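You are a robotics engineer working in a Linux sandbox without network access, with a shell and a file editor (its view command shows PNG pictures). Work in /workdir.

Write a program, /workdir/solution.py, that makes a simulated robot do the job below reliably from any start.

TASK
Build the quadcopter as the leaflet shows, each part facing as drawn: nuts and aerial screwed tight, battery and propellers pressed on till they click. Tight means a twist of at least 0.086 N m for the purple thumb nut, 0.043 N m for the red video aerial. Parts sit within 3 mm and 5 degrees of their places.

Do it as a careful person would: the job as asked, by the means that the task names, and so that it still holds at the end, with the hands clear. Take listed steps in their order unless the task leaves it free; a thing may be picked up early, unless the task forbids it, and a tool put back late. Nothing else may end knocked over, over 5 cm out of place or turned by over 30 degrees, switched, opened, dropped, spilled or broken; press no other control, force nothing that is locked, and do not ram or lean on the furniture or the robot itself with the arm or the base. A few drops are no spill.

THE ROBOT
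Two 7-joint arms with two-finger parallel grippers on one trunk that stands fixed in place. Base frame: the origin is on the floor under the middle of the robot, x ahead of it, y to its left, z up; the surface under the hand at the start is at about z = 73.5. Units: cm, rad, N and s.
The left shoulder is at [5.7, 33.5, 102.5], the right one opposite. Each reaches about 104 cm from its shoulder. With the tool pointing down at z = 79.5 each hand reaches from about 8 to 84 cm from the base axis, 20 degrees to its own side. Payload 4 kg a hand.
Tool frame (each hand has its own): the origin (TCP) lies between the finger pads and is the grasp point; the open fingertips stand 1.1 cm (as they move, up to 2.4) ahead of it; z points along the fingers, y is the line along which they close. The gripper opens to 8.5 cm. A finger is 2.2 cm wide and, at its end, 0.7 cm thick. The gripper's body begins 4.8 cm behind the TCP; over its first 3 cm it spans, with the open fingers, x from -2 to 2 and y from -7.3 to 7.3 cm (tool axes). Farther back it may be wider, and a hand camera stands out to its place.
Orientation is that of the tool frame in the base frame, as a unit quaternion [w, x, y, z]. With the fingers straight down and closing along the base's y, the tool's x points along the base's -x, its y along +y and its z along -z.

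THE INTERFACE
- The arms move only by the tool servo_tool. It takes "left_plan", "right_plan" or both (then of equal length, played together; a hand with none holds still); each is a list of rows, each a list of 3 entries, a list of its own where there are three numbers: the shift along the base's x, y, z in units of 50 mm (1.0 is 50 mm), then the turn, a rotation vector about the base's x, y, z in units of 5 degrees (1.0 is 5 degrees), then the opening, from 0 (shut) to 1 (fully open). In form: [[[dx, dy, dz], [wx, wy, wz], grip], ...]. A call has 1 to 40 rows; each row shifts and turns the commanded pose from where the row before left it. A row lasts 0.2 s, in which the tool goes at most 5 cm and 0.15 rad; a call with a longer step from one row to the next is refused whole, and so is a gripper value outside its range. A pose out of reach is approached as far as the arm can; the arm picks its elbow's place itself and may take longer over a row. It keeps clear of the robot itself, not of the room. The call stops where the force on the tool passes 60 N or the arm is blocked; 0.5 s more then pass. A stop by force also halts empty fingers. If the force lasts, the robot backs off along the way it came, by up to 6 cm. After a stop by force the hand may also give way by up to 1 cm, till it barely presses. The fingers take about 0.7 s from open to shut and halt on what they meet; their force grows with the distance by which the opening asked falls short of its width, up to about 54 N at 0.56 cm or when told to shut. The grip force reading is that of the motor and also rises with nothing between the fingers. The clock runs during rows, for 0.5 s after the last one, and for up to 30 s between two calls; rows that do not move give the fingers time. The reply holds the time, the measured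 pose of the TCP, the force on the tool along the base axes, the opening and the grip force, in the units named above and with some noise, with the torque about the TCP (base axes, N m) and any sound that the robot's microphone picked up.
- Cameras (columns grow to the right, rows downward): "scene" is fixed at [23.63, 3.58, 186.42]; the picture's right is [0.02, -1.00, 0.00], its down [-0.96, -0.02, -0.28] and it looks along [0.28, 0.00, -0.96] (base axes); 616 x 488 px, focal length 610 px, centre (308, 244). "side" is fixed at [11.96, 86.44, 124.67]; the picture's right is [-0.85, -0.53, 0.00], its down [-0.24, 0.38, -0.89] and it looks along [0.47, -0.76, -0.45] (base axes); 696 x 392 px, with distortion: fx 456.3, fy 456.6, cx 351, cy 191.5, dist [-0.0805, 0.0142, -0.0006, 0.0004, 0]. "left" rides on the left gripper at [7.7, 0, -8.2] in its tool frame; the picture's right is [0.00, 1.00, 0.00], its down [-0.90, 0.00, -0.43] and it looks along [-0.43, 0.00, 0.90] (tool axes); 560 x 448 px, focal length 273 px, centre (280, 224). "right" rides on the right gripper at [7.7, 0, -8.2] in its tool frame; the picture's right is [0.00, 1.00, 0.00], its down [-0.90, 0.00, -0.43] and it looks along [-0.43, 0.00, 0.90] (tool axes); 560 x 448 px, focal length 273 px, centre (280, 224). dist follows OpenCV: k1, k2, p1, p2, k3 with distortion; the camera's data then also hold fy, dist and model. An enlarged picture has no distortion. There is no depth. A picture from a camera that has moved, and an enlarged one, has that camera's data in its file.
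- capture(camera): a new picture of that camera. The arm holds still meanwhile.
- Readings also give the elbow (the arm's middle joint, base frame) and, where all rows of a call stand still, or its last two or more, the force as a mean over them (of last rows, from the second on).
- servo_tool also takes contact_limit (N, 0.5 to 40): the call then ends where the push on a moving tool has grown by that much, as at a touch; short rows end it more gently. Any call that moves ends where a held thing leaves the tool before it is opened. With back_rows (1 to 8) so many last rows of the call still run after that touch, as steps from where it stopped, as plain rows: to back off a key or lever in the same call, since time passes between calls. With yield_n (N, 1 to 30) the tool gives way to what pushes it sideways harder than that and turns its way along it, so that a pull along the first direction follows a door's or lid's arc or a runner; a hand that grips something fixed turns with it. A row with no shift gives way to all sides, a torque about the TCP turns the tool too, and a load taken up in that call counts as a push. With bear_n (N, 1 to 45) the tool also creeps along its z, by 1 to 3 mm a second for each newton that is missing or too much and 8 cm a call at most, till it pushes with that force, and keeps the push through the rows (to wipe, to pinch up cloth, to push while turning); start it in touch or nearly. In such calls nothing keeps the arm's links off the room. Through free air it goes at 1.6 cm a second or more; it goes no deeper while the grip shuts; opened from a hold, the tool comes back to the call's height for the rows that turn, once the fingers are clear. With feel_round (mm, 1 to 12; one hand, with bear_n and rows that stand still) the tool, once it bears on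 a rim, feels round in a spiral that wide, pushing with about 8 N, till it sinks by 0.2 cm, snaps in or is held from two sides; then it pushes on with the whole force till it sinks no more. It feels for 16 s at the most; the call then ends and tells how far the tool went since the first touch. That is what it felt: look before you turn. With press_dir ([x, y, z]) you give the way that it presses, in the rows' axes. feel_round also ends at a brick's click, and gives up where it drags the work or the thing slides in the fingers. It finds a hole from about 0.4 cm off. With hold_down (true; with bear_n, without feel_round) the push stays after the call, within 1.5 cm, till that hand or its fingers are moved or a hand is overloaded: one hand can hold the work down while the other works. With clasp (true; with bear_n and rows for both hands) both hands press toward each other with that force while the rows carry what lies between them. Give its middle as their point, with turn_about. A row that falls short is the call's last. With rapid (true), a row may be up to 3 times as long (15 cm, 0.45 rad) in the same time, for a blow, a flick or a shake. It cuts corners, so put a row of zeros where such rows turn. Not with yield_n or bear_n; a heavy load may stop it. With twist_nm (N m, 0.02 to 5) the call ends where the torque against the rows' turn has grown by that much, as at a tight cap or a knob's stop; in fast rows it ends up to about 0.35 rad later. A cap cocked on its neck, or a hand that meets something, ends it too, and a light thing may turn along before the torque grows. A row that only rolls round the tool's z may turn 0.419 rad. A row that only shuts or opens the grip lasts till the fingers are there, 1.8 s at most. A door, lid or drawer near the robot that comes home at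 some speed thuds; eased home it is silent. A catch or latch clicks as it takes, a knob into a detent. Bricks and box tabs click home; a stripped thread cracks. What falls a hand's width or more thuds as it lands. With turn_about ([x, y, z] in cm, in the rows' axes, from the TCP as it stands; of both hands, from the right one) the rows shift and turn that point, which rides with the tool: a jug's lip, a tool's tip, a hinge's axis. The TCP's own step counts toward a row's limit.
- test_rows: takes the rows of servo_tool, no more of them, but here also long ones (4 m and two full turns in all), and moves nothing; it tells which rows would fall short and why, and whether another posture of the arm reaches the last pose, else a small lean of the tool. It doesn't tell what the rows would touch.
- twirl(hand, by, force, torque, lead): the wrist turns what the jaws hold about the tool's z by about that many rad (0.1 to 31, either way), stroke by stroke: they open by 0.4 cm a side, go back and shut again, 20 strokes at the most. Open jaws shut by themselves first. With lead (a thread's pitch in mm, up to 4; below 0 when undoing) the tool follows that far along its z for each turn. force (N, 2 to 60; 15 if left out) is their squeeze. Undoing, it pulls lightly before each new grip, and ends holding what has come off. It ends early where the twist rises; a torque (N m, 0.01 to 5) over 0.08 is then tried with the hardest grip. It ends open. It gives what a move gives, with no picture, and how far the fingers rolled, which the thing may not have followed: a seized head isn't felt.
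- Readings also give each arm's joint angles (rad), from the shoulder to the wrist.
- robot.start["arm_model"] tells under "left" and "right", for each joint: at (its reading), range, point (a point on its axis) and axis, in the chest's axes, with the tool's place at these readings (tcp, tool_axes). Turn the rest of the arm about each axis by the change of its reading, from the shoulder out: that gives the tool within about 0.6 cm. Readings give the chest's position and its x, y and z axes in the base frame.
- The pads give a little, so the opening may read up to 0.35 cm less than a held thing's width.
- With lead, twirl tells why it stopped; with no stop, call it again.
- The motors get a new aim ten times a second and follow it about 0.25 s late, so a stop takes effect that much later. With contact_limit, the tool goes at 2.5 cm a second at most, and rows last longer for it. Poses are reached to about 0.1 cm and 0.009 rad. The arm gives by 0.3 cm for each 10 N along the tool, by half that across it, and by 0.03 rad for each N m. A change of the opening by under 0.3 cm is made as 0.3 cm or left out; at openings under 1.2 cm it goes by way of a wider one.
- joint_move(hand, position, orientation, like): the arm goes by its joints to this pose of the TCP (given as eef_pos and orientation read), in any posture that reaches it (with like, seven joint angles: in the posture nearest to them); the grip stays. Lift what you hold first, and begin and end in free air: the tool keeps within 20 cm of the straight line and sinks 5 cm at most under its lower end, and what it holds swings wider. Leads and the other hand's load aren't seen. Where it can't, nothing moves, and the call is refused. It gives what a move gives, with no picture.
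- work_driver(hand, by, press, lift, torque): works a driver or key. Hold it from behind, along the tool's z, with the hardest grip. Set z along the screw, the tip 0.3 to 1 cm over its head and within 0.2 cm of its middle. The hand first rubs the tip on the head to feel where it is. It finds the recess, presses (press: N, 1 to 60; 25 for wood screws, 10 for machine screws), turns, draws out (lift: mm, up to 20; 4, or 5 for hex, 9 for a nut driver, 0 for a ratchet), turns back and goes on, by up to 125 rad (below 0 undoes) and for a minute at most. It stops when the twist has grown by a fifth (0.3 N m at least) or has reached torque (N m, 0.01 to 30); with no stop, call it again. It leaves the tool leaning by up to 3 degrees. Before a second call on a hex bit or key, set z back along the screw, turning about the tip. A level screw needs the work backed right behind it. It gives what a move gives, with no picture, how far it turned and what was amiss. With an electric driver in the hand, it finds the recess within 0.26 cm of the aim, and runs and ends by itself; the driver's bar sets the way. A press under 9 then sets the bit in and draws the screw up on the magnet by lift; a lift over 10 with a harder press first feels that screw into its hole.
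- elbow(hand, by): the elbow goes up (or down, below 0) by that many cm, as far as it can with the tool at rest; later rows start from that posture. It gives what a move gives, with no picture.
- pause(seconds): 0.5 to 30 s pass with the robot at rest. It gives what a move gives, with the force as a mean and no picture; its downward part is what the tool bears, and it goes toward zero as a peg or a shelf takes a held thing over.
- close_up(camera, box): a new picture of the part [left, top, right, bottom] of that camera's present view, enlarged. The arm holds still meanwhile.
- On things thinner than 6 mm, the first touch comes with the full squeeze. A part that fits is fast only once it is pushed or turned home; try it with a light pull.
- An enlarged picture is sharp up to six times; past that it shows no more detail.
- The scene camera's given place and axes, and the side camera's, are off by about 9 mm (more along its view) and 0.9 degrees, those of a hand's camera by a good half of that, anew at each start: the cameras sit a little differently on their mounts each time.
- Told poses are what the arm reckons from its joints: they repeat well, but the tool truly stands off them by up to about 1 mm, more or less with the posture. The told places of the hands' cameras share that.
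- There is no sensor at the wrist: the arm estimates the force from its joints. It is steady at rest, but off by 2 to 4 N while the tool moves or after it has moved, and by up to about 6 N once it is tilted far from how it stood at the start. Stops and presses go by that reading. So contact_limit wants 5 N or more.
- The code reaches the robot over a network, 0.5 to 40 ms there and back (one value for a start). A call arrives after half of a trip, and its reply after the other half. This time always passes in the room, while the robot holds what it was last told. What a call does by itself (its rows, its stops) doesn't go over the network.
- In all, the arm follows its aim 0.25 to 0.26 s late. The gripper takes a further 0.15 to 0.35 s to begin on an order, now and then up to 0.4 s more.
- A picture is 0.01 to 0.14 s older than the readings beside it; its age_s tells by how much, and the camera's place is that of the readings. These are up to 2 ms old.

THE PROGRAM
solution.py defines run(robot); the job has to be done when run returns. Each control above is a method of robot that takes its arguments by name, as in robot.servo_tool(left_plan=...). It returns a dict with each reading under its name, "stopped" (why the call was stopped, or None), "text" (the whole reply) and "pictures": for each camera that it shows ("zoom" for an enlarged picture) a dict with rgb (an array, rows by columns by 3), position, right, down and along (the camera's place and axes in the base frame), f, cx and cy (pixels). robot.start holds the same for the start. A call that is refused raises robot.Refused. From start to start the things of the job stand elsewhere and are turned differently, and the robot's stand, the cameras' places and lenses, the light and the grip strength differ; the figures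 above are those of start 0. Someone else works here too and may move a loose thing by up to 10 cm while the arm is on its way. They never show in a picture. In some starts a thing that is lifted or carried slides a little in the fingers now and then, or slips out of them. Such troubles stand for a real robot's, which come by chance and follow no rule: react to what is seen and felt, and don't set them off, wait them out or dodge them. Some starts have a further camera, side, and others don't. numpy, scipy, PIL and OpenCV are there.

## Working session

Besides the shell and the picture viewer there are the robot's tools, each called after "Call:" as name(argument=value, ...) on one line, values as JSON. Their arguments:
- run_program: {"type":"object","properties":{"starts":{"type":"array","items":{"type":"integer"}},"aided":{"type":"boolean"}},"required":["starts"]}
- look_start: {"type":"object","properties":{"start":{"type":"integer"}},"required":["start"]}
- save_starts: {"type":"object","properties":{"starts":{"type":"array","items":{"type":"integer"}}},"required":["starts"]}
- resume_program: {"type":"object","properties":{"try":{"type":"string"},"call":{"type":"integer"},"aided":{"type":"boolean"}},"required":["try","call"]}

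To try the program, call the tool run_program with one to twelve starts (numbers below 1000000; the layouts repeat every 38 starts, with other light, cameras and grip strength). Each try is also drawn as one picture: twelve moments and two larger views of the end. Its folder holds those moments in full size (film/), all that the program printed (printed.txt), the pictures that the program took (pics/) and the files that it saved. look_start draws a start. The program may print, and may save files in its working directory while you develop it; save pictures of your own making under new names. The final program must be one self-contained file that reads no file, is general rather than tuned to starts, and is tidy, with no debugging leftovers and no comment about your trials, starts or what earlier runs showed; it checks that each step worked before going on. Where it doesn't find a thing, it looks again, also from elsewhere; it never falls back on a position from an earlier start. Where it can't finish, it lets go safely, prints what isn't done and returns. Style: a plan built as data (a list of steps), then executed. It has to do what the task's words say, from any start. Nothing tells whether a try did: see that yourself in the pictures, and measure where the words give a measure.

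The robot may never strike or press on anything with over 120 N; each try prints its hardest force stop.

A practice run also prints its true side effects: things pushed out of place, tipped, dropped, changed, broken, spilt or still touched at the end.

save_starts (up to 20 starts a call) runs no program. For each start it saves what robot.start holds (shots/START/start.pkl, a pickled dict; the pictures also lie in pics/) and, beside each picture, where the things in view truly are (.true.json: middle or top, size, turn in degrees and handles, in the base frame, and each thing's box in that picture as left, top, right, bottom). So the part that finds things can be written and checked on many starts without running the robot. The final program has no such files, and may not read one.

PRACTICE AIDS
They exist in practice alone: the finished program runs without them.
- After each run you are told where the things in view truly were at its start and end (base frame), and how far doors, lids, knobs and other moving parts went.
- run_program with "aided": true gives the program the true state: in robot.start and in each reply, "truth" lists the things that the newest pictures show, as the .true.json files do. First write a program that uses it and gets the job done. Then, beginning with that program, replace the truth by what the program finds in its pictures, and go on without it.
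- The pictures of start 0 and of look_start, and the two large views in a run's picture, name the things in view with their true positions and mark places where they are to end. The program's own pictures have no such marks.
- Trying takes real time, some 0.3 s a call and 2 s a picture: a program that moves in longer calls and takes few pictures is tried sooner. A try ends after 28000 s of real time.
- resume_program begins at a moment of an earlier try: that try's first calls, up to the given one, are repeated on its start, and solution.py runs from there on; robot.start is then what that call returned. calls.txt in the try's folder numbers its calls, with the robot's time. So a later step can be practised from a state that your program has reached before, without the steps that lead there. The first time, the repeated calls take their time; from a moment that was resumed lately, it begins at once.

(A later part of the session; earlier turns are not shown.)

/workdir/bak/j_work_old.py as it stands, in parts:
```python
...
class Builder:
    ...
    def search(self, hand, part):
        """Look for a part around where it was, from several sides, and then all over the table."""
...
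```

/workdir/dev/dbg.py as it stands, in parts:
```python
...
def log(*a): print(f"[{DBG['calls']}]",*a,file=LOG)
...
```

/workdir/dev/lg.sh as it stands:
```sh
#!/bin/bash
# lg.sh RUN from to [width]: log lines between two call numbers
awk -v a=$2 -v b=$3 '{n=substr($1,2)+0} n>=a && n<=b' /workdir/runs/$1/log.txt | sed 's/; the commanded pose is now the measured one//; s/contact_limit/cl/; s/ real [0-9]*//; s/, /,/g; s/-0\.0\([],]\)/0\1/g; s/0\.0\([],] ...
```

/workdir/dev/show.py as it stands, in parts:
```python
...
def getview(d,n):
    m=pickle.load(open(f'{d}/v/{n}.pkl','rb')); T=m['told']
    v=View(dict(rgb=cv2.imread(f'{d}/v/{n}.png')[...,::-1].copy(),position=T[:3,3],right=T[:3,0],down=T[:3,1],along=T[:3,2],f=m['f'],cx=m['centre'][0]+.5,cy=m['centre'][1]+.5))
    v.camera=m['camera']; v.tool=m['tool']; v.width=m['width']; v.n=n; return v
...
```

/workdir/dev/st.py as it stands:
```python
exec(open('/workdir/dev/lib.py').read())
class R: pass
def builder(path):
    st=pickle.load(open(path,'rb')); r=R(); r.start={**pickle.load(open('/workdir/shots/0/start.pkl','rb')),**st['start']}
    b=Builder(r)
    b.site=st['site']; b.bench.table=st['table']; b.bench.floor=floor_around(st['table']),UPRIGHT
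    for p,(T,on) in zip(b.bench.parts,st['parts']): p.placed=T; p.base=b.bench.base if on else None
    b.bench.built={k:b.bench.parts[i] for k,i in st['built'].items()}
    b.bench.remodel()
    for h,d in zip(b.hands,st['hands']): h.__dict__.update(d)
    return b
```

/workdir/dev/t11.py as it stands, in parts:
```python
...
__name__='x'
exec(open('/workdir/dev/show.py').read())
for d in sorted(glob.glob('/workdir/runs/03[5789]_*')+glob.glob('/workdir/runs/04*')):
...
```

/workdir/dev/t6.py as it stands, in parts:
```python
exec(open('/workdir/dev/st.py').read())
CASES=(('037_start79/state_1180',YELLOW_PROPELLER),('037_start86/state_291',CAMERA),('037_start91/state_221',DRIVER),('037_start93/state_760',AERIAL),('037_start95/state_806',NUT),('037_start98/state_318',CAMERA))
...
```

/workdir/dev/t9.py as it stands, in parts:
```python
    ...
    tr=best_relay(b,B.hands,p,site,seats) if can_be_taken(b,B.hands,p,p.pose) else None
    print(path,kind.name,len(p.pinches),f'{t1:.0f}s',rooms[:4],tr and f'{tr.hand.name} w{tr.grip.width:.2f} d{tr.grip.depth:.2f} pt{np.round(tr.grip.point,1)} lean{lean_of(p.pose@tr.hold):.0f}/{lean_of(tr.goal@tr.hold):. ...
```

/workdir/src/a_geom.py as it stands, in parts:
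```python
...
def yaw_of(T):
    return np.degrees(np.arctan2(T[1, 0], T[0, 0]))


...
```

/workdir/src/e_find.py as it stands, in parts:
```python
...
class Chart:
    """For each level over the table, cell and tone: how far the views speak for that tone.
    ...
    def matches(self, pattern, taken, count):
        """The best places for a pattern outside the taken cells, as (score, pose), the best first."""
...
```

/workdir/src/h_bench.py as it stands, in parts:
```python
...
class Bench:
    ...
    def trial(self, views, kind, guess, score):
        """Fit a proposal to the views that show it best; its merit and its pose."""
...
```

```bash
cd /workdir; bash dev/lg.sh 044_start128 596 622 190 | grep -v "fit#"; bash dev/lg.sh 044_start128 650 668 190 | grep -v "fit#"; grep -n "WORLD" runs/044_start128/log.txt | cut -c1-160 | head -5; python3 dev/show.py 044_start128 604 606 610 613r 656 659r
```

```text
[596] r 1  t1758 p[41.99,6.91,82.08] e[0.03,-0.01,-0.05] w1.39 F[-0.2,-1.5,-0.5]
[597] r 11 {'cl': 8} t1760 p[41.94,6.95,81.03] e[0,0,0] w1.39 F[-0.3,-1.5,1.5] stopped in row 9 (right hand): the force on the tool changed by as much as was asked; the commanded pose now li
[597] < lower 0.1
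[597] < settle 0.1
[597] > press
[599] r 5 {'bear_n': 20} t1762 p[41.98,6.96,81.01] e[0,0,0] w1.39 F[-4.8,-4.7,20.1] T0.24
[600] r 5 {'bear_n': 33} t1763 p[41.98,6.98,80.92] e[0,0,0] w1.39 F[-7.8,-7.8,31.9] T0.22 heard: snap
[601] r 8 {'bear_n': 1} t1765 p[42.0,6.93,80.96] e[0,0,0] w1.39 F[-1.7,0.9,0.9] T0.27
[602] r 1  t1766 p[42.02,6.91,80.98] e[0.02,-0.02,0.02] w2.11 F[-0.1,-1.0,0.5]
[603] r 2  t1767 p[42.02,6.89,85.54] e[0.06,-0.08,0.08] w2.11 F[0.5,-1.3,-0.4]
[603] > measure
[604] < seated front right propeller [0,0,0.03] tilt 0.0 yaw 0.6
[604] STATE mount front right propeller
[604] > mount rear left propeller
[604] > take yellow propeller[39.7,-15.4,74.6] right lean0/0 open2.9 cost0.10
[605] r 17  t1772 p[38.14,-15.86,81.12] e[-0.05,-0.03,0.01] w3.93 F[0.5,-0.6,-0.6]
[607] r 2  t1774 p[38.27,-15.74,79.16] e[-0.03,0,-0.04] w2.9 F[-0.4,-1.2,-0.6]
[608] r 3 {'cl': 8} t1775 p[38.27,-15.77,76.67] e[-0.01,0,-0.07] w2.9 F[0.6,-1.7,-0.1]
[609] r 1  t1776 p[38.28,-15.74,76.77] e[0,0.03,0.03] w1.39 F[1.0,-1.3,1.4]
[611] r 1  t1778 p[38.22,-15.83,78.23] e[-0.05,-0.04,0.01] w1.39 F[1.0,-1.4,-0.5]
[611] < take 1.0
[612] r 19  t1783 p[63.23,-6.1,82.7] e[-0.04,-0.01,-0.06] w1.39 F[0.2,-2.4,-3.3]
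[612] > line_up
[613] TROUBLE the drone is not where it was
[613] > let_go left
[613] > let_go right
[614] r 1  t1785 p[63.2,-6.09,84.14] e[-0.04,0.01,-0.09] w1.39 F[0.2,-1.1,-4.9]
[615] r 22  t1790 p[38.17,-16.05,79.3] e[-0.03,-0.06,-0.02] w1.39 F[-0.9,-0.6,0.6]
[615] > lower right  
[616] r 1  t1791 p[38.16,-15.88,79.29] e[-0.04,0.03,-0.03] w1.39 F[-0.4,-0.4,0.8]
[617] r 18 {'cl': 6} t1794 p[38.19,-15.92,76.79] e[0,0,0] w1.39 F[0.3,-1.0,1.4] stopped in row 15 (right hand): the force on the tool changed by as much as was asked; the commanded pose now 
[617] < lower 0.066
[618] r 1  t1796 p[38.18,-15.92,76.78] e[-0.01,0,-0.01] w2.84 F[0.4,-0.9,1.0]
[619] r 2  t1796 p[38.12,-16.05,81.33] e[-0.07,-0.02,0.04] w2.84 F[0.2,-1.1,-0.6]
[620] r 6  t1798 p[38.12,-16.04,91.48] e[-0.07,-0.01,0.02] w2.84 F[-0.7,-2.0,-1.1]
[621] r 14  t1802 p[38.01,-53.98,105.49] e[-0.05,0.01,0] w2.84 F[-0.4,0,0]
[621] > review
[622] l 2  t1802 p[38.07,53.95,112.02] e[-0.04,0.02,-0.02] w2.51 F[-1.9,0.9,-0.2]
[650] WORLD leaflet[86.6,-2.5,0.4] bottom plate[52.4,1.3,-167.6] yellow propeller[39.4,-15.5,22.7] blue propeller[43.6,-32.8,61.5] stand[66.1,26.7,-0.1]
[650] STATE review 
[650] > mount rear left propeller
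[650] > take yellow propeller[39.4,-15.5,74.6] right lean0/0 open2.9 cost0.13
[651] r 28  t1860 p[38.14,-15.96,81.13] e[0.24,0,-0.1] w3.96 F[0.2,-1.4,0.6]
[653] r 2  t1861 p[38.21,-15.92,79.21] e[0.28,0.05,-0.11] w2.97 F[-0.5,-2.3,-0.3]
[654] r 3 {'cl': 8} t1862 p[38.15,-15.95,76.66] e[0.27,0.07,-0.18] w2.97 F[-0.8,-2.1,0.4]
[655] r 1  t1864 p[38.17,-15.93,76.75] e[0.29,0.09,-0.09] w1.39 F[-0.8,-1.6,2.5]
[657] r 1  t1865 p[38.14,-15.94,78.22] e[0.27,0.08,-0.11] w1.39 F[0.4,-1.8,-0.4]
[657] < take 1.0
[658] r 20  t1870 p[62.92,-5.29,82.82] e[0.28,-0.01,-0.06] w1.39 F[0.2,-0.8,0.1]
[658] > line_up
[659] TROUBLE the drone is not where it was
[659] > let_go left
[659] > let_go right
[660] r 1  t1872 p[62.87,-5.28,84.25] e[0.2,-0.01,-0.13] w1.39 F[-0.2,-0.9,0.1]
[661] r 22  t1877 p[38.13,-15.9,79.22] e[0.24,0.04,-0.12] w1.39 F[0.6,-1.3,-0.1]
[661] > lower right  
[662] r 1  t1878 p[38.14,-15.9,79.26] e[0.29,0.09,-0.08] w1.39 F[0.5,-1.5,-0.2]
[663] r 18 {'cl': 6} t1882 p[38.06,-15.91,76.69] e[0,0,0] w1.39 F[-1.0,-1.1,0.7] stopped in row 15 (right hand): the force on the tool changed by as much as was asked; the commanded pose now
[663] < lower -0.019
[664] r 1  t1883 p[38.06,-15.91,76.68] e[0,0,-0.01] w2.81 F[-0.8,-0.8,0.4]
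[665] r 2  t1884 p[38.09,-15.91,81.21] e[0.07,-0.03,0.02] w2.81 F[-0.9,-1.9,0]
[666] r 6  t1885 p[38.05,-15.88,91.5] e[0.03,0,0.02] w2.81 F[-0.8,-1.5,-0.6]
[667] r 14  t1889 p[38.07,-54.05,105.46] e[0.1,-0.05,-0.02] w2.81 F[0.7,0,0.2]
[667] > review
[668] l 2  t1890 p[37.97,53.88,112.05] e[-0.1,-0.01,0.04] w8.48 F[-1.5,-0.1,-0.6]
59:[55] WORLD leaflet[86.6, -2.5, 0.4] bottom plate[55.9, -1.8, -174.0] top plate[44.3, 48.6, 29.6] yellow propeller[39.7, -15.5, 18.7] yellow propeller[58.0, -
312:[219] WORLD leaflet[86.6, -2.5, 0.4] bottom plate[52.1, -0.4, -158.4] top plate[44.2, 48.6, 29.5] yellow propeller[39.7, -15.4, 18.7] yellow propeller[58.0,
691:[458] WORLD leaflet[86.6, -2.5, 0.4] bottom plate[52.3, -0.1, -168.0] yellow propeller[39.7, -15.4, 18.7] yellow propeller[57.9, -41.8, 18.2] blue propeller
1036:[650] WORLD leaflet[86.6, -2.5, 0.4] bottom plate[52.4, 1.3, -167.6] yellow propeller[39.4, -15.5, 22.7] blue propeller[43.6, -32.8, 61.5] stand[66.1, 26.7
1101:[707] WORLD leaflet[86.6, -2.5, 0.4] bottom plate[60.7, 12.1, -152.1] yellow propeller[39.5, -15.8, 16.8] blue propeller[43.6, -32.8, 61.5] stand[66.1, 26.
```

View /workdir/dev/m.png

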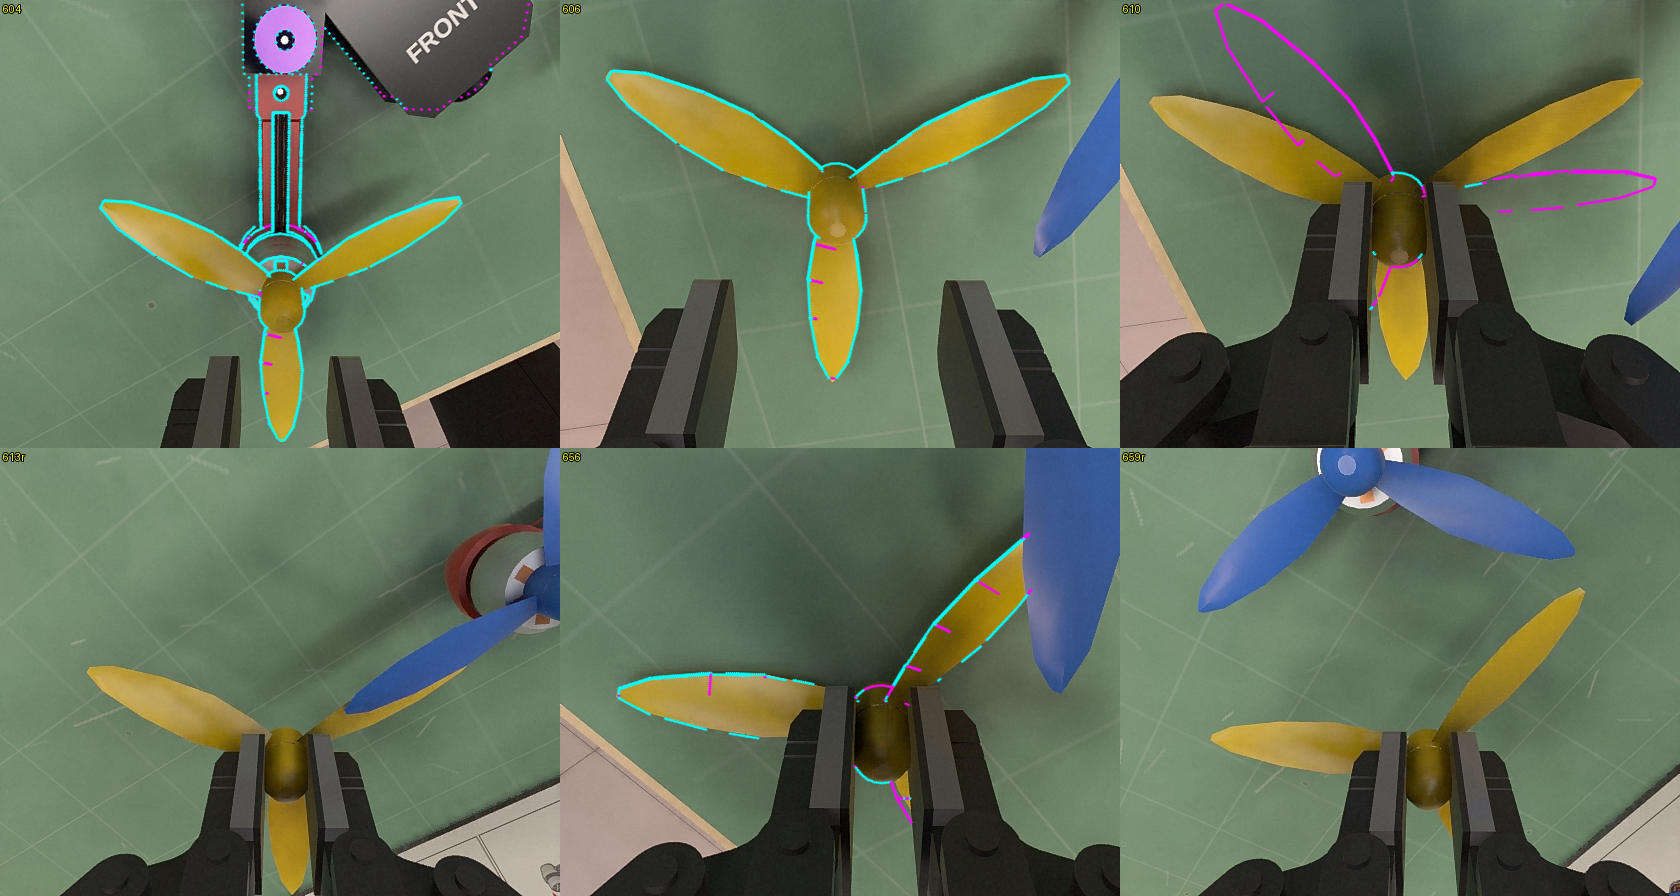

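```bash
cd /workdir; bash dev/lg.sh 044_start125 302 312 230 | grep -v "fit#"; grep WORLD runs/044_start125/log.txt | cut -c1-90; python3 dev/show.py 044_start125 303 310r 343r 376r 607r 607; bash dev/lg.sh 044_start121 355 366 190 | cut -c1-170 | tail -24;
```

```text
[302] l 1  t627 p[44.54,3.84,81.95] e[-0.07,0.09,0] w1.6 F[0.3,0.7,-0.4]
[303] > settle 
[303] > lower left 
[304] l 1  t628 p[44.36,3.82,81.89] e[-0.19,0.08,-0.05] w1.6 F[-0.6,1.1,0]
[305] l 30 {'cl': 8} t631 p[44.42,3.9,80.14] e[0,0,0] w1.6 F[-1.1,1.0,1.2] stopped in row 13 (left hand): the force on the tool changed by as much as was asked; the commanded pose now lies on the row's line,as far along as the too
[305] < lower 3.06
[306] l 3 {'bear_n': 7,'feel_round': 2} t639 p[44.31,4.37,78.99] e[0,0,0] w1.6 F[-0.1,-0.1,-1.7] T0.13 the left tool went since the first touch: [-0.09,0.47,-1.14] stopped in row 3 (left hand): it sank and bears again,or is held f
[307] l 5 {'bear_n': 1} t641 p[44.41,4.34,78.84] e[0,0,0] w1.6 F[0.1,1.6,2.9] T0.16
[307] < settle 1.744
[308] l 1  t642 p[44.41,4.35,78.84] e[0,0.01,0] w2.27 F[0.7,0.8,-1.0]
[309] l 2  t643 p[44.39,4.31,83.23] e[-0.07,-0.02,-0.11] w2.27 F[0.3,0.9,0.5]
[309] > measure
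[310] TROUBLE the drone is not where it was
[310] > let_go left
[311] l 5  t646 p[44.45,4.31,91.49] e[-0.04,-0.02,-0.12] w2.27 F[-0.9,1.6,0.7]
[311] > let_go right
[312] l 17  t650 p[37.96,53.99,105.41] e[-0.08,-0.03,-0.2] w2.27 F[0,0.9,0.8]
[312] > review
[55] WORLD leaflet[83.2, 7.6, 1.8] bottom plate[48.6, -0.6, -179.1] top plate[37.7, 40.7, 
[136] WORLD leaflet[83.2, 7.6, 1.8] bottom plate[47.8, -1.9, 166.1] top plate[37.7, 40.7, 
[196] WORLD leaflet[83.2, 7.6, 1.8] bottom plate[47.8, -1.9, 166.1] top plate[37.8, 40.7, 
[341] WORLD leaflet[83.2, 7.6, 1.8] bottom plate[48.3, -2.4, 166.1] top plate[37.7, 40.6, 
[374] WORLD leaflet[83.2, 7.6, 1.8] bottom plate[48.3, -2.4, 166.0] top plate[37.7, 40.7, 
[407] WORLD leaflet[83.2, 7.6, 1.8] bottom plate[48.3, -2.5, 165.9] top plate[37.7, 40.6, 
[440] WORLD leaflet[83.2, 7.6, 1.8] bottom plate[48.3, -2.4, 166.3] top plate[37.7, 40.7, 
[473] WORLD leaflet[83.2, 7.6, 1.8] bottom plate[48.4, -2.3, 166.5] top plate[37.7, 40.7, 
[506] WORLD leaflet[83.2, 7.6, 1.8] bottom plate[48.3, -2.4, 166.4] top plate[37.7, 40.7, 
[539] WORLD leaflet[83.2, 7.6, 1.8] bottom plate[48.3, -2.4, 166.1] top plate[37.6, 40.7, 
[572] WORLD leaflet[83.2, 7.6, 1.8] bottom plate[48.3, -2.4, 166.4] top plate[37.7, 40.7, 
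[605] WORLD leaflet[83.2, 7.6, 1.8] bottom plate[48.3, -2.3, 166.6] top plate[37.7, 40.6, 
[356] l 1 {'bear_n': 15} t937 p[47.24,4.81,81.23] e[0,0,0] w1.48 F[-4.4,4.6,15.2] T0.1
[357] l 1 {'bear_n': 15} t938 p[47.25,4.8,81.22] e[0,0,0] w1.48 F[-3.4,2.9,13.9] T-0.06
[358] l 1 {'bear_n': 15} t939 p[47.27,4.81,81.21] e[0,0,0] w1.51 F[-4.9,4.1,16.0] T0.13
[359] l 1 {'bear_n': 15} t939 p[47.27,4.79,81.2] e[0,0,0] w1.51 F[-4.9,3.2,15.3] T0.15
[360] l 1 {'bear_n': 15} t940 p[47.27,4.79,81.2] e[0,0,0] w1.51 F[-5.1,3.7,14.7] T0.02
[361] l 1 {'bear_n': 15} t941 p[47.27,4.75,81.18] e[0,0,0] w1.57 F[-4.3,1.7,14.7] T0.06
[362] l 5 {'bear_n': 1} t942 p[47.19,4.87,81.32] e[0,0,0] w1.57 F[-0.6,0.8,-0.3] T-0.28
[363] l 1  t944 p[47.27,4.8,81.45] e[0.08,-0.07,0.13] w2.23 F[-0.8,0.2,0.9]
[363] < tighten 0.1
[364] l twirl {'hand': 'left','by': 13,'force': 15,'torque': 0.05,'lead': 0.7} t958 p[47.25,4.76,81.45] e[0,0,0] w2.35 F[-0.4,1.5,1.5] fingers rolled: 1.204 strokes: 3 st
[364] > measure
[365]   fit#365 measure_drone drone score 0.05 n723 d[0.17,-0.48,0] rot[0,0,-0.6]
[365]   fit#365 measure_drone drone score 0.07 n669 d[0.28,-0.69,0] rot[0,0,-1.5]
[365]   fit#365 measure_drone drone score 0.06 n759 d[0.16,-0.6,0] rot[0,0,-0.8]
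[365]   fit#365 measure_drone drone score 0.07 n642 d[0.32,-0.62,0] rot[0,0,-0.6]
[365]   fit#365 measure_drone drone score 0.07 n789 d[0,-0.64,0] rot[0,0,-0.7]
[365]   fit#365 measure_drone drone score 0.06 n630 d[0.6,-0.33,0] rot[0,0,-1.5]
[365]   fit#365 measure_drone drone score 0.07 n583 d[0.58,0.12,0] rot[0,0,-0.2]
[365]   fit#365 measure_drone drone score 0.05 n598 d[0.43,-0.17,0] rot[0,0,-1.1]
[365]   fit#365 measure_drone drone score 0.06 n612 d[0.73,0.25,0] rot[0,0,-0.1]
[365] TROUBLE the drone is not where it was
[365] > let_go left
[366] l 6  t961 p[47.29,4.77,91.5] e[0.04,0.02,0] w2.35 F[0.2,1.6,1.1]
[366] > let_go right
```

View /workdir/dev/m.png

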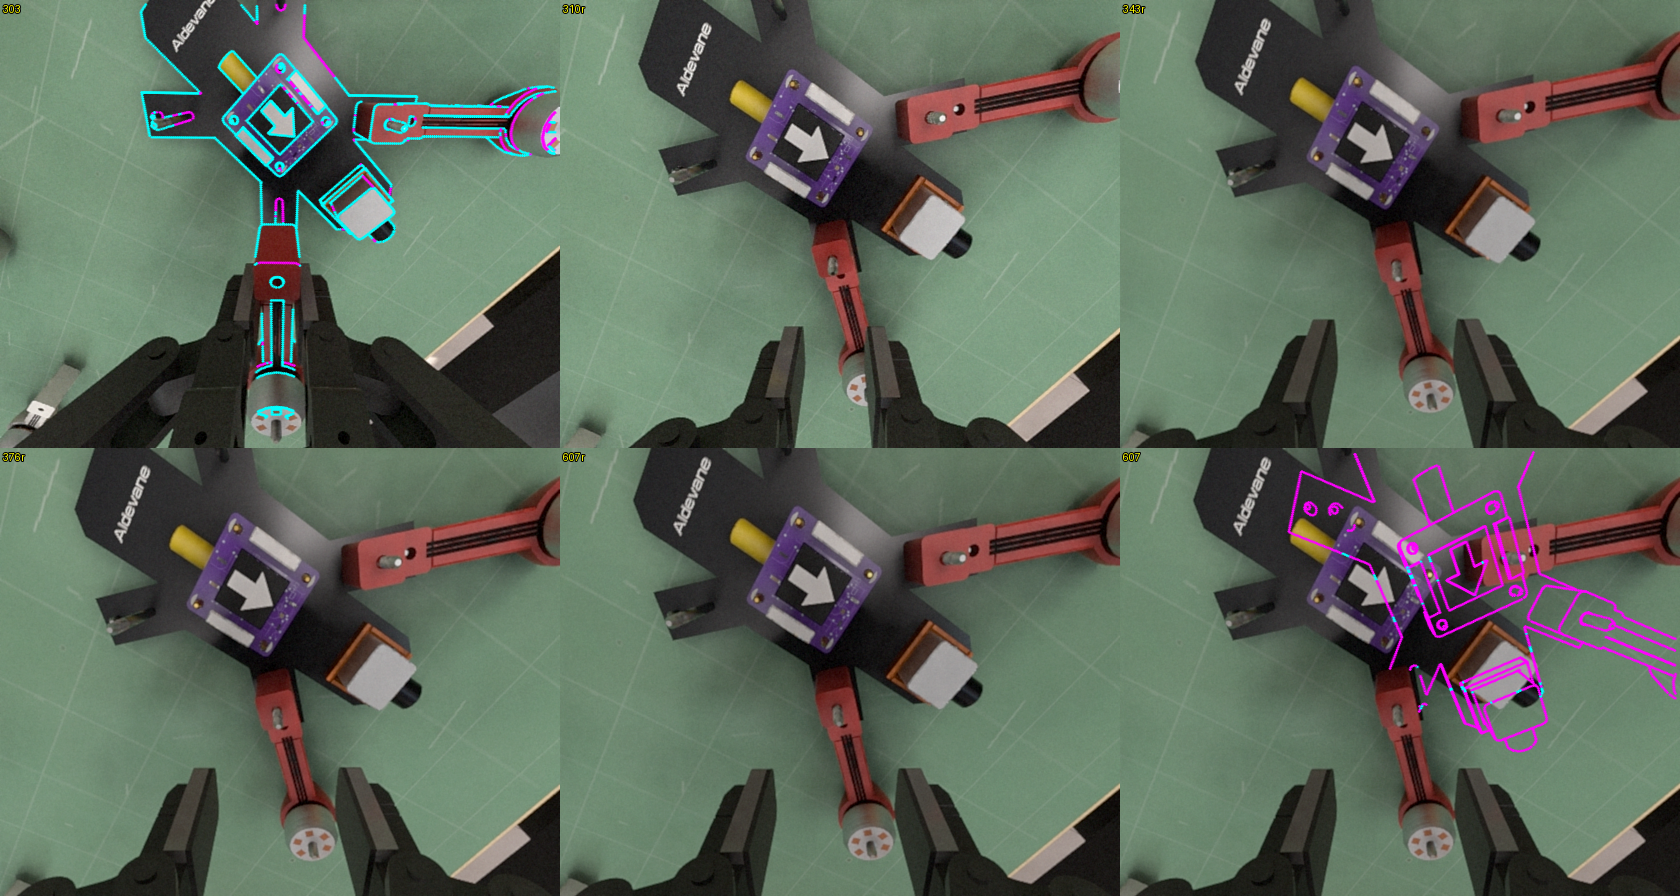

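```bash
cd /workdir; cat > dev/t12.py <<'E'
import glob,re,collections
C=collections.Counter()
for d in sorted(glob.glob('/workdir/runs/03[57]_*')+glob.glob('/workdir/runs/044_*')):
    step=None; low=None; went=''; F=''
    for l in open(d+'/log.txt'):
        m=re.search(r'> mount (.*?) real',l)
        if m: step=m.group(1).split()[-1]
        if '> settle' in l: low=None; went=''; ins=True
        if "'contact_limit'" in l: F=re.search(r'F(\[.*?\])',l).group(1)
        m=re.search(r'< lower (\S+)',l)
        if m: low=float(m.group(1))
        m=re.search(r'first touch: (\[.*?\])',l)
        if m: went=m.group(1)
        m=re.search(r'< settle (\S+)',l)
        if m:
            C[step,bool(went)]+=1
            if went and step!='plate': print(d[-11:],l.split()[0],step,low,F,went,m.group(1))
print(C)
E
python3 dev/t12.py
cat > dev/t13.py <<'E'
import sys,re,time; sys.argv=['x']
__name__='x'
exec(open('/workdir/dev/show.py').read()); exec(open('/workdir/dev/st.py').read())
def review_views(d,end):
    L=open(d+'/log.txt').read().split('\n'); starts=[int(l[1:l.index(']')]) for l in L if '> review' in l]
    s=max(x for x in starts if x<end)
    ns=sorted(int(os.path.basename(p)[:-4]) for p in glob.glob(d+'/v/*.pkl'))
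    return [getview(d,n) for n in ns if n>s][:16]
for d in sorted(glob.glob('/workdir/runs/044_*')):
    ends=[int(l[1:l.index(']')]) for l in open(d+'/log.txt') if 'STATE review' in l][:4]
    for e in ends:
        b=builder(f'{d}/state_{e}.pkl').bench; vs=review_views(d,e); t=time.time()
        chart=Chart(vs,b.table)
        props=chart.matches(b.whole.pattern,np.zeros(chart.size,bool),3)
        out=[b.trial(vs,b.whole,g,1.0) for g in [b.base.pose]+[T for _,T in props]]
        print(d[-8:],e,len(b.built),[f"{m:.2f} ({T[0,3]:.1f},{T[1,3]:.1f},{yaw_of(T):.0f})" for m,T in out],f'{time.time()-t:.0f}s',flush=True)
E
timeout 500 python3 dev/t13.py
```

```text
035_start44 [144] camera 0.572 [0.8,0.3,-0.7] [-0.03, -0.11, 0.0] 0.061
035_start46 [135] camera 0.673 [-0.3,-0.6,1.0] [0.0, -0.04, 0.0] 0.163
035_start65 [688] propeller 0.521 [1.8,3.3,0.5] [0.03, 0.0, -0.01] 0.511
035_start65 [742] propeller 0.497 [3.4,3.9,-0.9] [0.04, 0.01, 0.0] 0.486
037_start79 [235] camera 0.69 [0.3,-0.2,0.7] [-0.01, -0.03, -0.55] 0.141
037_start79 [907] nut 0.95 [-0.3,0.2,-0.6] [-0.1, 0.12, -0.71] 0.26
037_start82 [241] camera 0.672 [0.9,-0.4,0.9] [0.0, -0.16, 0.0] 0.172
037_start96 [143] camera 0.608 [0.3,0.5,-1.0] [0.02, -0.11, 0.0] 0.088
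44_start117 [130] camera 0.653 [-0.8,0.9,1.6] [0.16, -0.12, -0.55] 0.093
44_start119 [186] camera 0.612 [0.5,-0.8,0.3] [0.09, 0.11, -0.55] 0.051
44_start123 [176] camera 0.7 [-0.4,1.3,2.4] [0.06, 0.05, -0.01] 0.23
44_start123 [461] nut 0.898 [1.7,2.4,-0.4] [0.0, 0.01, -0.02] 0.248
44_start125 [307] arm 3.06 [-1.1,1.0,1.2] [-0.09, 0.47, -1.14] 1.744
44_start128 [136] camera 0.578 [-0.6,-0.1,0.5] [0.05, -0.02, 0.0] 0.038
44_start128 [154] arm 0.341 [-0.8,1.0,0.5] [0.29, 0.05, -0.01] 0.343
44_start132 [553] battery 0.439 [-3.0,0.7,-1.6] [0.02, 0.01, 0.0] 0.199
Counter({('arm', False): 125, ('nut', False): 121, ('propeller', False): 110, ('board', False): 35, ('controller', False): 35, ('aerial', False): 28, ('battery', False): 27, ('camera', False): 24, ('plate', False): 16, ('plate', True): 15, ('camera', True): 9, ('propeller', True): 2, ('nut', True): 2, ('arm', True): 2, ('battery', True): 1})
start117 181 4 ['0.72 (54.3,-2.1,32)', '0.73 (54.3,-2.1,32)'] 2s
start117 267 6 ['0.79 (54.3,-2.1,31)', '0.79 (54.3,-2.1,31)'] 2s
start119 131 1 ['0.64 (47.9,-9.9,-91)', '0.64 (47.9,-9.9,-91)', '0.10 (46.7,37.1,36)', '0.10 (48.7,39.2,-144)'] 2s
start119 306 8 ['0.74 (48.2,-10.0,-90)', '0.75 (48.2,-10.0,-90)'] 2s
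start121 143 2 ['0.76 (50.1,2.1,-163)', '0.76 (50.1,2.1,-163)', '0.58 (50.2,1.7,17)', '0.09 (85.2,-13.5,3)'] 3s
start121 418 10 ['0.74 (45.2,0.5,109)', '0.75 (45.2,0.5,109)'] 3s
start121 494 10 ['0.73 (51.7,3.0,-156)', '0.73 (51.7,3.0,-156)'] 2s
start123 143 2 ['0.78 (45.9,-4.0,3)', '0.79 (45.9,-4.0,3)', '0.47 (45.9,-4.0,-177)', '0.09 (84.6,-16.6,-4)'] 3s
start123 276 6 ['0.72 (45.8,-4.1,3)', '0.72 (45.8,-4.1,3)'] 2s
start123 358 8 ['0.72 (45.9,-4.1,3)', '0.73 (45.9,-4.1,3)'] 2s
start125 136 1 ['0.63 (48.0,-1.9,166)', '0.63 (48.0,-1.9,166)', '0.10 (36.6,40.0,21)', '0.10 (39.3,41.0,-159)'] 2s
start125 196 1 ['0.64 (47.9,-1.9,166)', '0.64 (47.9,-1.9,166)', '0.10 (36.8,40.0,21)', '0.10 (39.4,41.0,-159)'] 3s
start125 341 5 ['0.22 (48.4,-2.4,166)', '0.63 (48.8,-0.9,178)', '0.08 (50.6,1.2,102)'] 3s
start125 374 5 ['0.22 (48.5,-2.5,166)', '0.62 (48.7,-0.7,178)', '0.08 (50.7,1.3,103)'] 3s
start126 106 1 ['0.54 (54.2,-10.0,-179)', '0.54 (54.2,-10.0,-179)', '0.12 (42.2,35.0,-116)', '0.07 (39.2,31.0,49)'] 2s
start126 239 4 ['0.68 (53.8,-4.0,-179)', '0.69 (53.8,-4.0,-179)'] 2s
start126 339 6 ['0.67 (53.8,-4.0,-179)', '0.67 (53.8,-3.9,-179)'] 2s
start126 421 8 ['0.67 (54.0,-4.1,-179)', '0.68 (53.8,-4.0,-179)'] 2s
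start128 219 6 ['0.70 (52.2,-0.4,-158)', '0.69 (52.2,-0.3,-159)'] 2s
start128 458 12 ['0.74 (52.5,-0.1,-168)', '0.73 (52.5,0.0,-168)', '0.35 (52.3,-0.1,-78)', '0.05 (49.7,0.3,-176)'] 3s
start128 650 17 ['0.77 (52.5,1.4,-168)', '0.77 (52.5,1.3,-168)'] 2s
start128 707 17 ['0.81 (60.8,12.1,-152)', '0.81 (60.8,12.1,-152)'] 2s
start132 223 4 ['0.69 (52.0,-2.0,84)', '0.69 (52.0,-2.0,84)'] 2s
```

```bash
cd /workdir; bash dev/lg.sh 044_start121 335 365 260 | grep -v "fit#" | cut -c1-250; echo ...; bash dev/lg.sh 044_start121 418 445 260 | grep -v "fit#"| cut -c1-250; echo ...;  bash dev/lg.sh 044_start121 494 516 260 | grep -v "fit#"| cut -c1-250; grep -h "< tighten" runs/044_*/log.txt | awk '{print $4}' | sort -n | tr '\n' ' '
```

```text
[336] l 1  t731 p[57.69,30.57,78.49] e[-0.03,0.04,0.16] w1.59 F[-1.0,-0.6,0.2]
[336] < take 1.0
[337] l 15  t735 p[47.06,4.48,83.4] e[-0.06,0.08,0.15] w1.59 F[-1.1,0.3,4.3]
[337] > line_up
[339] l 1  t736 p[47.15,4.4,82.82] e[-0.01,0.06,0.18] w1.59 F[-0.5,0.1,1.2]
[340] > settle 
[340] > lower left 
[341] l 1  t736 p[47.02,4.35,82.81] e[-0.07,0.04,0.16] w1.59 F[-1.1,-0.1,0.5]
[342] l 14 {'cl': 8} t739 p[47.07,4.4,81.61] e[0,0,0] w1.59 F[-0.5,-0.9,4.0] stopped in row 9 (left hand): the force on the tool changed by as much as was asked; the commanded pose now lies on the row's line,as far along as the tool got
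[342] < lower 0.412
[342] < settle 0.412
[342] > screw
[343] l twirl {'hand': 'left','by': 13,'force': 15,'torque': 0.05,'lead': 0.7} t803 p[47.14,4.62,81.6] e[0,0,0] w2.44 F[-1.7,1.5,0.7] fingers rolled: 13.003 strokes: 6
[343] > measure
[344] < seated front right nut [-0.02,0,0.29] tilt 0.1 yaw 0.0
[345] l 1  t804 p[47.23,4.58,81.44] e[0.04,-0.07,-0.04] w2.44 F[-0.9,1.0,1.9]
[346] l twirl {'hand': 'left','by': 13,'force': 15,'torque': 0.05,'lead': 0.7} t863 p[47.26,4.74,81.39] e[0,0,0] w2.41 F[-0.1,-1.0,1.1] fingers rolled: 13.003 strokes: 6
[346] > measure
[347] < seated front right nut [-0.02,0.02,0.1] tilt 0.3 yaw 0.0
[348] l 1  t864 p[47.33,4.75,81.29] e[0.02,0.02,-0.02] w2.41 F[-0.5,-0.3,-2.5]
[349] l twirl {'hand': 'left','by': 13,'force': 15,'torque': 0.05,'lead': 0.7} t930 p[47.26,4.83,81.35] e[0,0,0] w2.35 F[-0.4,1.6,1.0] fingers rolled: 11.694 strokes: 7 stopped: the twist at the wrist rose to the torque asked for
[349] > measure
[350] < seated front right nut [-0.01,0.01,0.01] tilt 0.2 yaw -0.0
[351] l 7  t932 p[47.23,4.8,81.23] e[-0.06,-0.03,0.01] w2.35 F[-1.5,-0.9,1.6]
[351] > tighten
[352] l 1  t933 p[47.23,4.81,81.24] e[-0.06,-0.02,0.02] w1.48 F[-0.3,-1.1,1.2]
[353] l 5 {'bear_n': 15} t935 p[47.23,4.81,81.23] e[0,0,0] w1.48 F[-3.7,1.1,14.1] T-0.18
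[354] l 1 {'bear_n': 15} t936 p[47.23,4.81,81.23] e[0,0,0] w1.48 F[-2.5,5.2,15.3] T-0.11
[355] l 1 {'bear_n': 15} t936 p[47.24,4.81,81.23] e[0,0,0] w1.48 F[-4.5,3.4,14.7] T-0.08
[356] l 1 {'bear_n': 15} t937 p[47.24,4.81,81.23] e[0,0,0] w1.48 F[-4.4,4.6,15.2] T0.1
[357] l 1 {'bear_n': 15} t938 p[47.25,4.8,81.22] e[0,0,0] w1.48 F[-3.4,2.9,13.9] T-0.06
[358] l 1 {'bear_n': 15} t939 p[47.27,4.81,81.21] e[0,0,0] w1.51 F[-4.9,4.1,16.0] T0.13
[359] l 1 {'bear_n': 15} t939 p[47.27,4.79,81.2] e[0,0,0] w1.51 F[-4.9,3.2,15.3] T0.15
[360] l 1 {'bear_n': 15} t940 p[47.27,4.79,81.2] e[0,0,0] w1.51 F[-5.1,3.7,14.7] T0.02
[361] l 1 {'bear_n': 15} t941 p[47.27,4.75,81.18] e[0,0,0] w1.57 F[-4.3,1.7,14.7] T0.06
[362] l 5 {'bear_n': 1} t942 p[47.19,4.87,81.32] e[0,0,0] w1.57 F[-0.6,0.8,-0.3] T-0.28
[363] l 1  t944 p[47.27,4.8,81.45] e[0.08,-0.07,0.13] w2.23 F[-0.8,0.2,0.9]
[363] < tighten 0.1
[364] l twirl {'hand': 'left','by': 13,'force': 15,'torque': 0.05,'lead': 0.7} t958 p[47.25,4.76,81.45] e[0,0,0] w2.35 F[-0.4,1.5,1.5] fingers rolled: 1.204 strokes: 3 stopped: the twist at the wrist rose to the torque asked for
[364] > measure
[365] TROUBLE the drone is not where it was
[365] > let_go left
...
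[418] < examine 1.0
[418] WORLD leaflet[89.0,-5.0,-8.0] bottom plate[45.1,0.7,109.1] yellow propeller[48.1,-25.9,45.6] yellow propeller[56.4,-37.4,101.3] blue propeller[36.7,-30.6,93.7] blue propeller[56.1,-15.5,-62.7] battery[63.6,-24.5,-152.4] aerial[57.4,18.6,121.1] 
[418] STATE review 
[418] > mount front right nut
[418] > mend front right nut thumb nut[47.3,4.8,78.5]
[419] r 16  t1082 p[37.99,-54.02,105.51] e[-0.19,-0.12,0.1] w8.53 F[0.4,1.4,-0.4]
[420] l 19  t1087 p[47.29,4.74,85.61] e[-0.02,-0.14,0.06] w4.12 F[-0.5,0.4,1.1]
[420] > measure
[421] < seated front right nut [0,0.01,-0.02] tilt 0.3 yaw -0.0
[422] l 2  t1089 p[47.3,4.89,83.65] e[-0.08,-0.06,0.13] w2.99 F[-2.2,-1.0,-0.1]
[423] l 3 {'cl': 8} t1090 p[47.31,4.81,81.05] e[-0.11,-0.06,0.09] w2.99 F[-2.1,-0.4,2.4]
[424] l 1  t1091 p[47.31,4.81,81.07] e[-0.11,-0.06,0.11] w1.51 F[-1.0,1.6,2.8]
[425] > screw
[426] l twirl {'hand': 'left','by': 13,'force': 15,'torque': 0.05,'lead': 0.7} t1102 p[47.33,4.8,81.06] e[0,0,0] w2.41 F[-0.9,0.1,0] fingers rolled: 0.035 strokes: 2 stopped: the twist at the wrist rose to the torque asked for
[426] > measure
[427] < seated front right nut [-0.01,0.01,-0.02] tilt 0.4 yaw 0.0
[428] l 7  t1104 p[47.27,4.74,81.04] e[0.01,-0.07,-0.06] w2.41 F[-1.6,-0.7,1.6]
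[428] > tighten
[429] l 1  t1106 p[47.31,4.84,81.07] e[0.05,0.03,-0.03] w1.48 F[-0.4,1.4,-0.6]
[430] l 5 {'bear_n': 15} t1107 p[47.32,4.83,81.07] e[0,0,0] w1.48 F[-4.1,4.1,14.4] T-0.23
[431] l 1 {'bear_n': 15} t1108 p[47.31,4.81,81.03] e[0,0,0] w1.51 F[-5.1,5.3,15.1] T0.07
[432] l 1 {'bear_n': 15} t1109 p[47.33,4.77,80.96] e[0,0,0] w1.57 F[-5.9,0.8,15.6] T0.11
[433] l 1 {'bear_n': 15} t1109 p[47.31,4.77,80.91] e[0,0,0] w1.59 F[-4.4,0.6,13.4] T0.06
[434] l 1 {'bear_n': 15} t1110 p[47.29,4.75,80.89] e[0,0,0] w1.59 F[-4.2,-0.8,13.5] T-0.03
[435] l 1 {'bear_n': 15} t1111 p[47.29,4.76,80.84] e[0,0,0] w1.57 F[-4.8,3.2,13.8] T-0.09
[436] l 1 {'bear_n': 15} t1112 p[47.27,4.76,80.8] e[0,0,0] w1.51 F[-4.8,1.9,15.0] T-0.38
[437] l 1 {'bear_n': 15} t1113 p[47.28,4.76,80.76] e[0,0,0] w1.48 F[-3.7,2.5,12.6] T-0.05
[438] l 1 {'bear_n': 15} t1113 p[47.3,4.78,80.73] e[0,0,0] w1.51 F[-3.4,1.8,14.7] T0.07
[439] l 5 {'bear_n': 1} t1115 p[47.24,4.85,80.75] e[0,0,0] w1.51 F[-0.5,0.6,0.5] T-0.19
[440] l 1  t1116 p[47.27,4.85,80.75] e[0.03,0,0] w2.2 F[-0.6,-0.2,0.7]
[440] < tighten 0.08
[441] l twirl {'hand': 'left','by': 13,'force': 15,'torque': 0.05,'lead': 0.7} t1152 p[47.25,5.01,80.82] e[0,0,0] w2.35 F[-2.5,-0.3,0.1] fingers rolled: 4.538 strokes: 4 stopped: the twist at the wrist rose to the torque asked for
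[441] > measure
[442] TROUBLE the drone is not where it was
[442] > let_go left
[443] l 6  t1156 p[47.18,4.95,91.5] e[-0.06,-0.04,0] w2.41 F[0,-1.4,-0.2]
[443] > let_go right
[444] l 17  t1160 p[38.02,54.06,105.43] e[-0.04,0.02,-0.08] w2.41 F[-2.2,-1.3,1.9]
[444] > review
[445] l 2  t1161 p[38.06,54.01,112.08] e[0,-0.03,0] w2.41 F[-1.2,1.0,-0.5]
...
[494] < examine 1.0
[494] WORLD leaflet[89.0,-5.0,-8.0] bottom plate[51.5,3.1,-155.9] yellow propeller[48.1,-25.9,45.6] yellow propeller[56.4,-37.4,101.3] blue propeller[36.7,-30.6,93.7] blue propeller[56.2,-15.4,-62.7] battery[63.6,-24.5,-152.3] aerial[63.2,20.2,-172.3
[494] STATE review 
[494] > mount front right nut
[494] > mend front right nut thumb nut[47.2,4.9,78.5]
[495] l 33  t1275 p[38.12,54.0,105.51] e[-0.01,0.39,0.22] w8.53 F[0.8,-1.1,-0.3]
[496] r 21  t1280 p[47.13,4.98,85.67] e[0.02,-0.05,0.03] w4.09 F[1.4,-0.7,-0.1]
[496] > measure
[497] < seated front right nut [0,0.01,-0.01] tilt 0.2 yaw 0.0
[498] r 2  t1282 p[47.26,5.0,83.59] e[0.03,-0.08,0.02] w3.07 F[0.6,-0.3,2.4]
[499] r 3 {'cl': 8} t1284 p[47.25,5.01,81.09] e[0.03,-0.09,0.02] w3.07 F[0.2,0.2,2.0]
[500] r 1  t1285 p[47.23,5.04,81.2] e[0.01,-0.06,0.13] w1.51 F[0.3,-1.1,1.1]
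[501] > screw
[502] r twirl {'hand': 'right','by': 13,'force': 15,'torque': 0.05,'lead': 0.7} t1296 p[47.18,5.05,81.19] e[0,0,0] w2.41 F[0.6,0.4,0.9] fingers rolled: 0.017 strokes: 2 stopped: the twist at the wrist rose to the torque asked for
[502] > measure
[503] < seated front right nut [0,0,0] tilt 0.4 yaw 0.0
[504] r 7  t1298 p[47.25,5.0,81.21] e[0.04,0.01,0] w2.41 F[-0.5,0,-0.2]
[504] > tighten
[505] r 1  t1300 p[47.19,5.05,81.21] e[-0.02,0.06,0] w1.48 F[0.3,-0.3,0.6]
[506] r 5 {'bear_n': 15} t1301 p[47.19,5.05,81.21] e[0,0,0] w1.48 F[-3.7,-4.0,15.7] T-0.04
[507] r 1 {'bear_n': 15} t1302 p[47.23,5.05,81.18] e[0,0,0] w1.51 F[-3.0,-3.8,15.3] T0.35
[508] r 1 {'bear_n': 15} t1303 p[47.25,5.05,81.13] e[0,0,0] w1.57 F[-2.5,-2.3,13.5] T0.41
[509] r 5 {'bear_n': 1} t1304 p[47.2,5.0,81.13] e[0,0,0] w1.57 F[0.1,1.1,0.7] T0.23
[510] r 1  t1306 p[47.2,5.0,81.13] e[0,0,0] w2.23 F[-0.1,0.7,0.8]
[510] < tighten 0.253
[511] r 2  t1307 p[47.15,4.96,85.63] e[-0.03,-0.03,0] w2.23 F[0.2,0.6,-1.4]
[511] > measure
[512] < seated front right nut [-0.01,0,-0.01] tilt 0.1 yaw -0.0
[512] STATE mount front right nut
[512] > mount rear left nut
[512] > take thumb nut[67.5,52.4,74.4] left lean0/0 open3.0 cost0.21
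[513] r 20  t1316 p[37.98,-53.92,105.51] e[-0.05,0.05,0.01] w2.23 F[-0.6,1.5,-0.1]
[514] l 23  t1322 p[67.47,52.31,81.43] e[-0.05,0.27,0.19] w4.09 F[-1.9,0.3,4.9]
[516] l 2  t1323 p[67.4,52.49,79.6] e[-0.14,0.31,0.32] w3.07 F[-1.4,0.3,1.4]
0.007 0.08 0.083 0.1 0.103 0.113 0.113 0.12 0.13 0.143 0.147 0.157 0.157 0.16 0.163 0.177 0.2 0.207 0.207 0.227 0.23 0.237 0.237 0.25 0.25 0.25 0.25 0.253 0.253 0.257 0.26 0.26 0.263 0.263 0.263 0.267 0.267 0.27 0.27 0.27 0.27 0.27 0.273 0.273 0.277 0.277 0.28 0.287 0.29 0.29 0.293 0.293 0.297 0.297 0.297 0.297 0.3 0.307 0.307 0.313 0.34 0.347 0.353 
```

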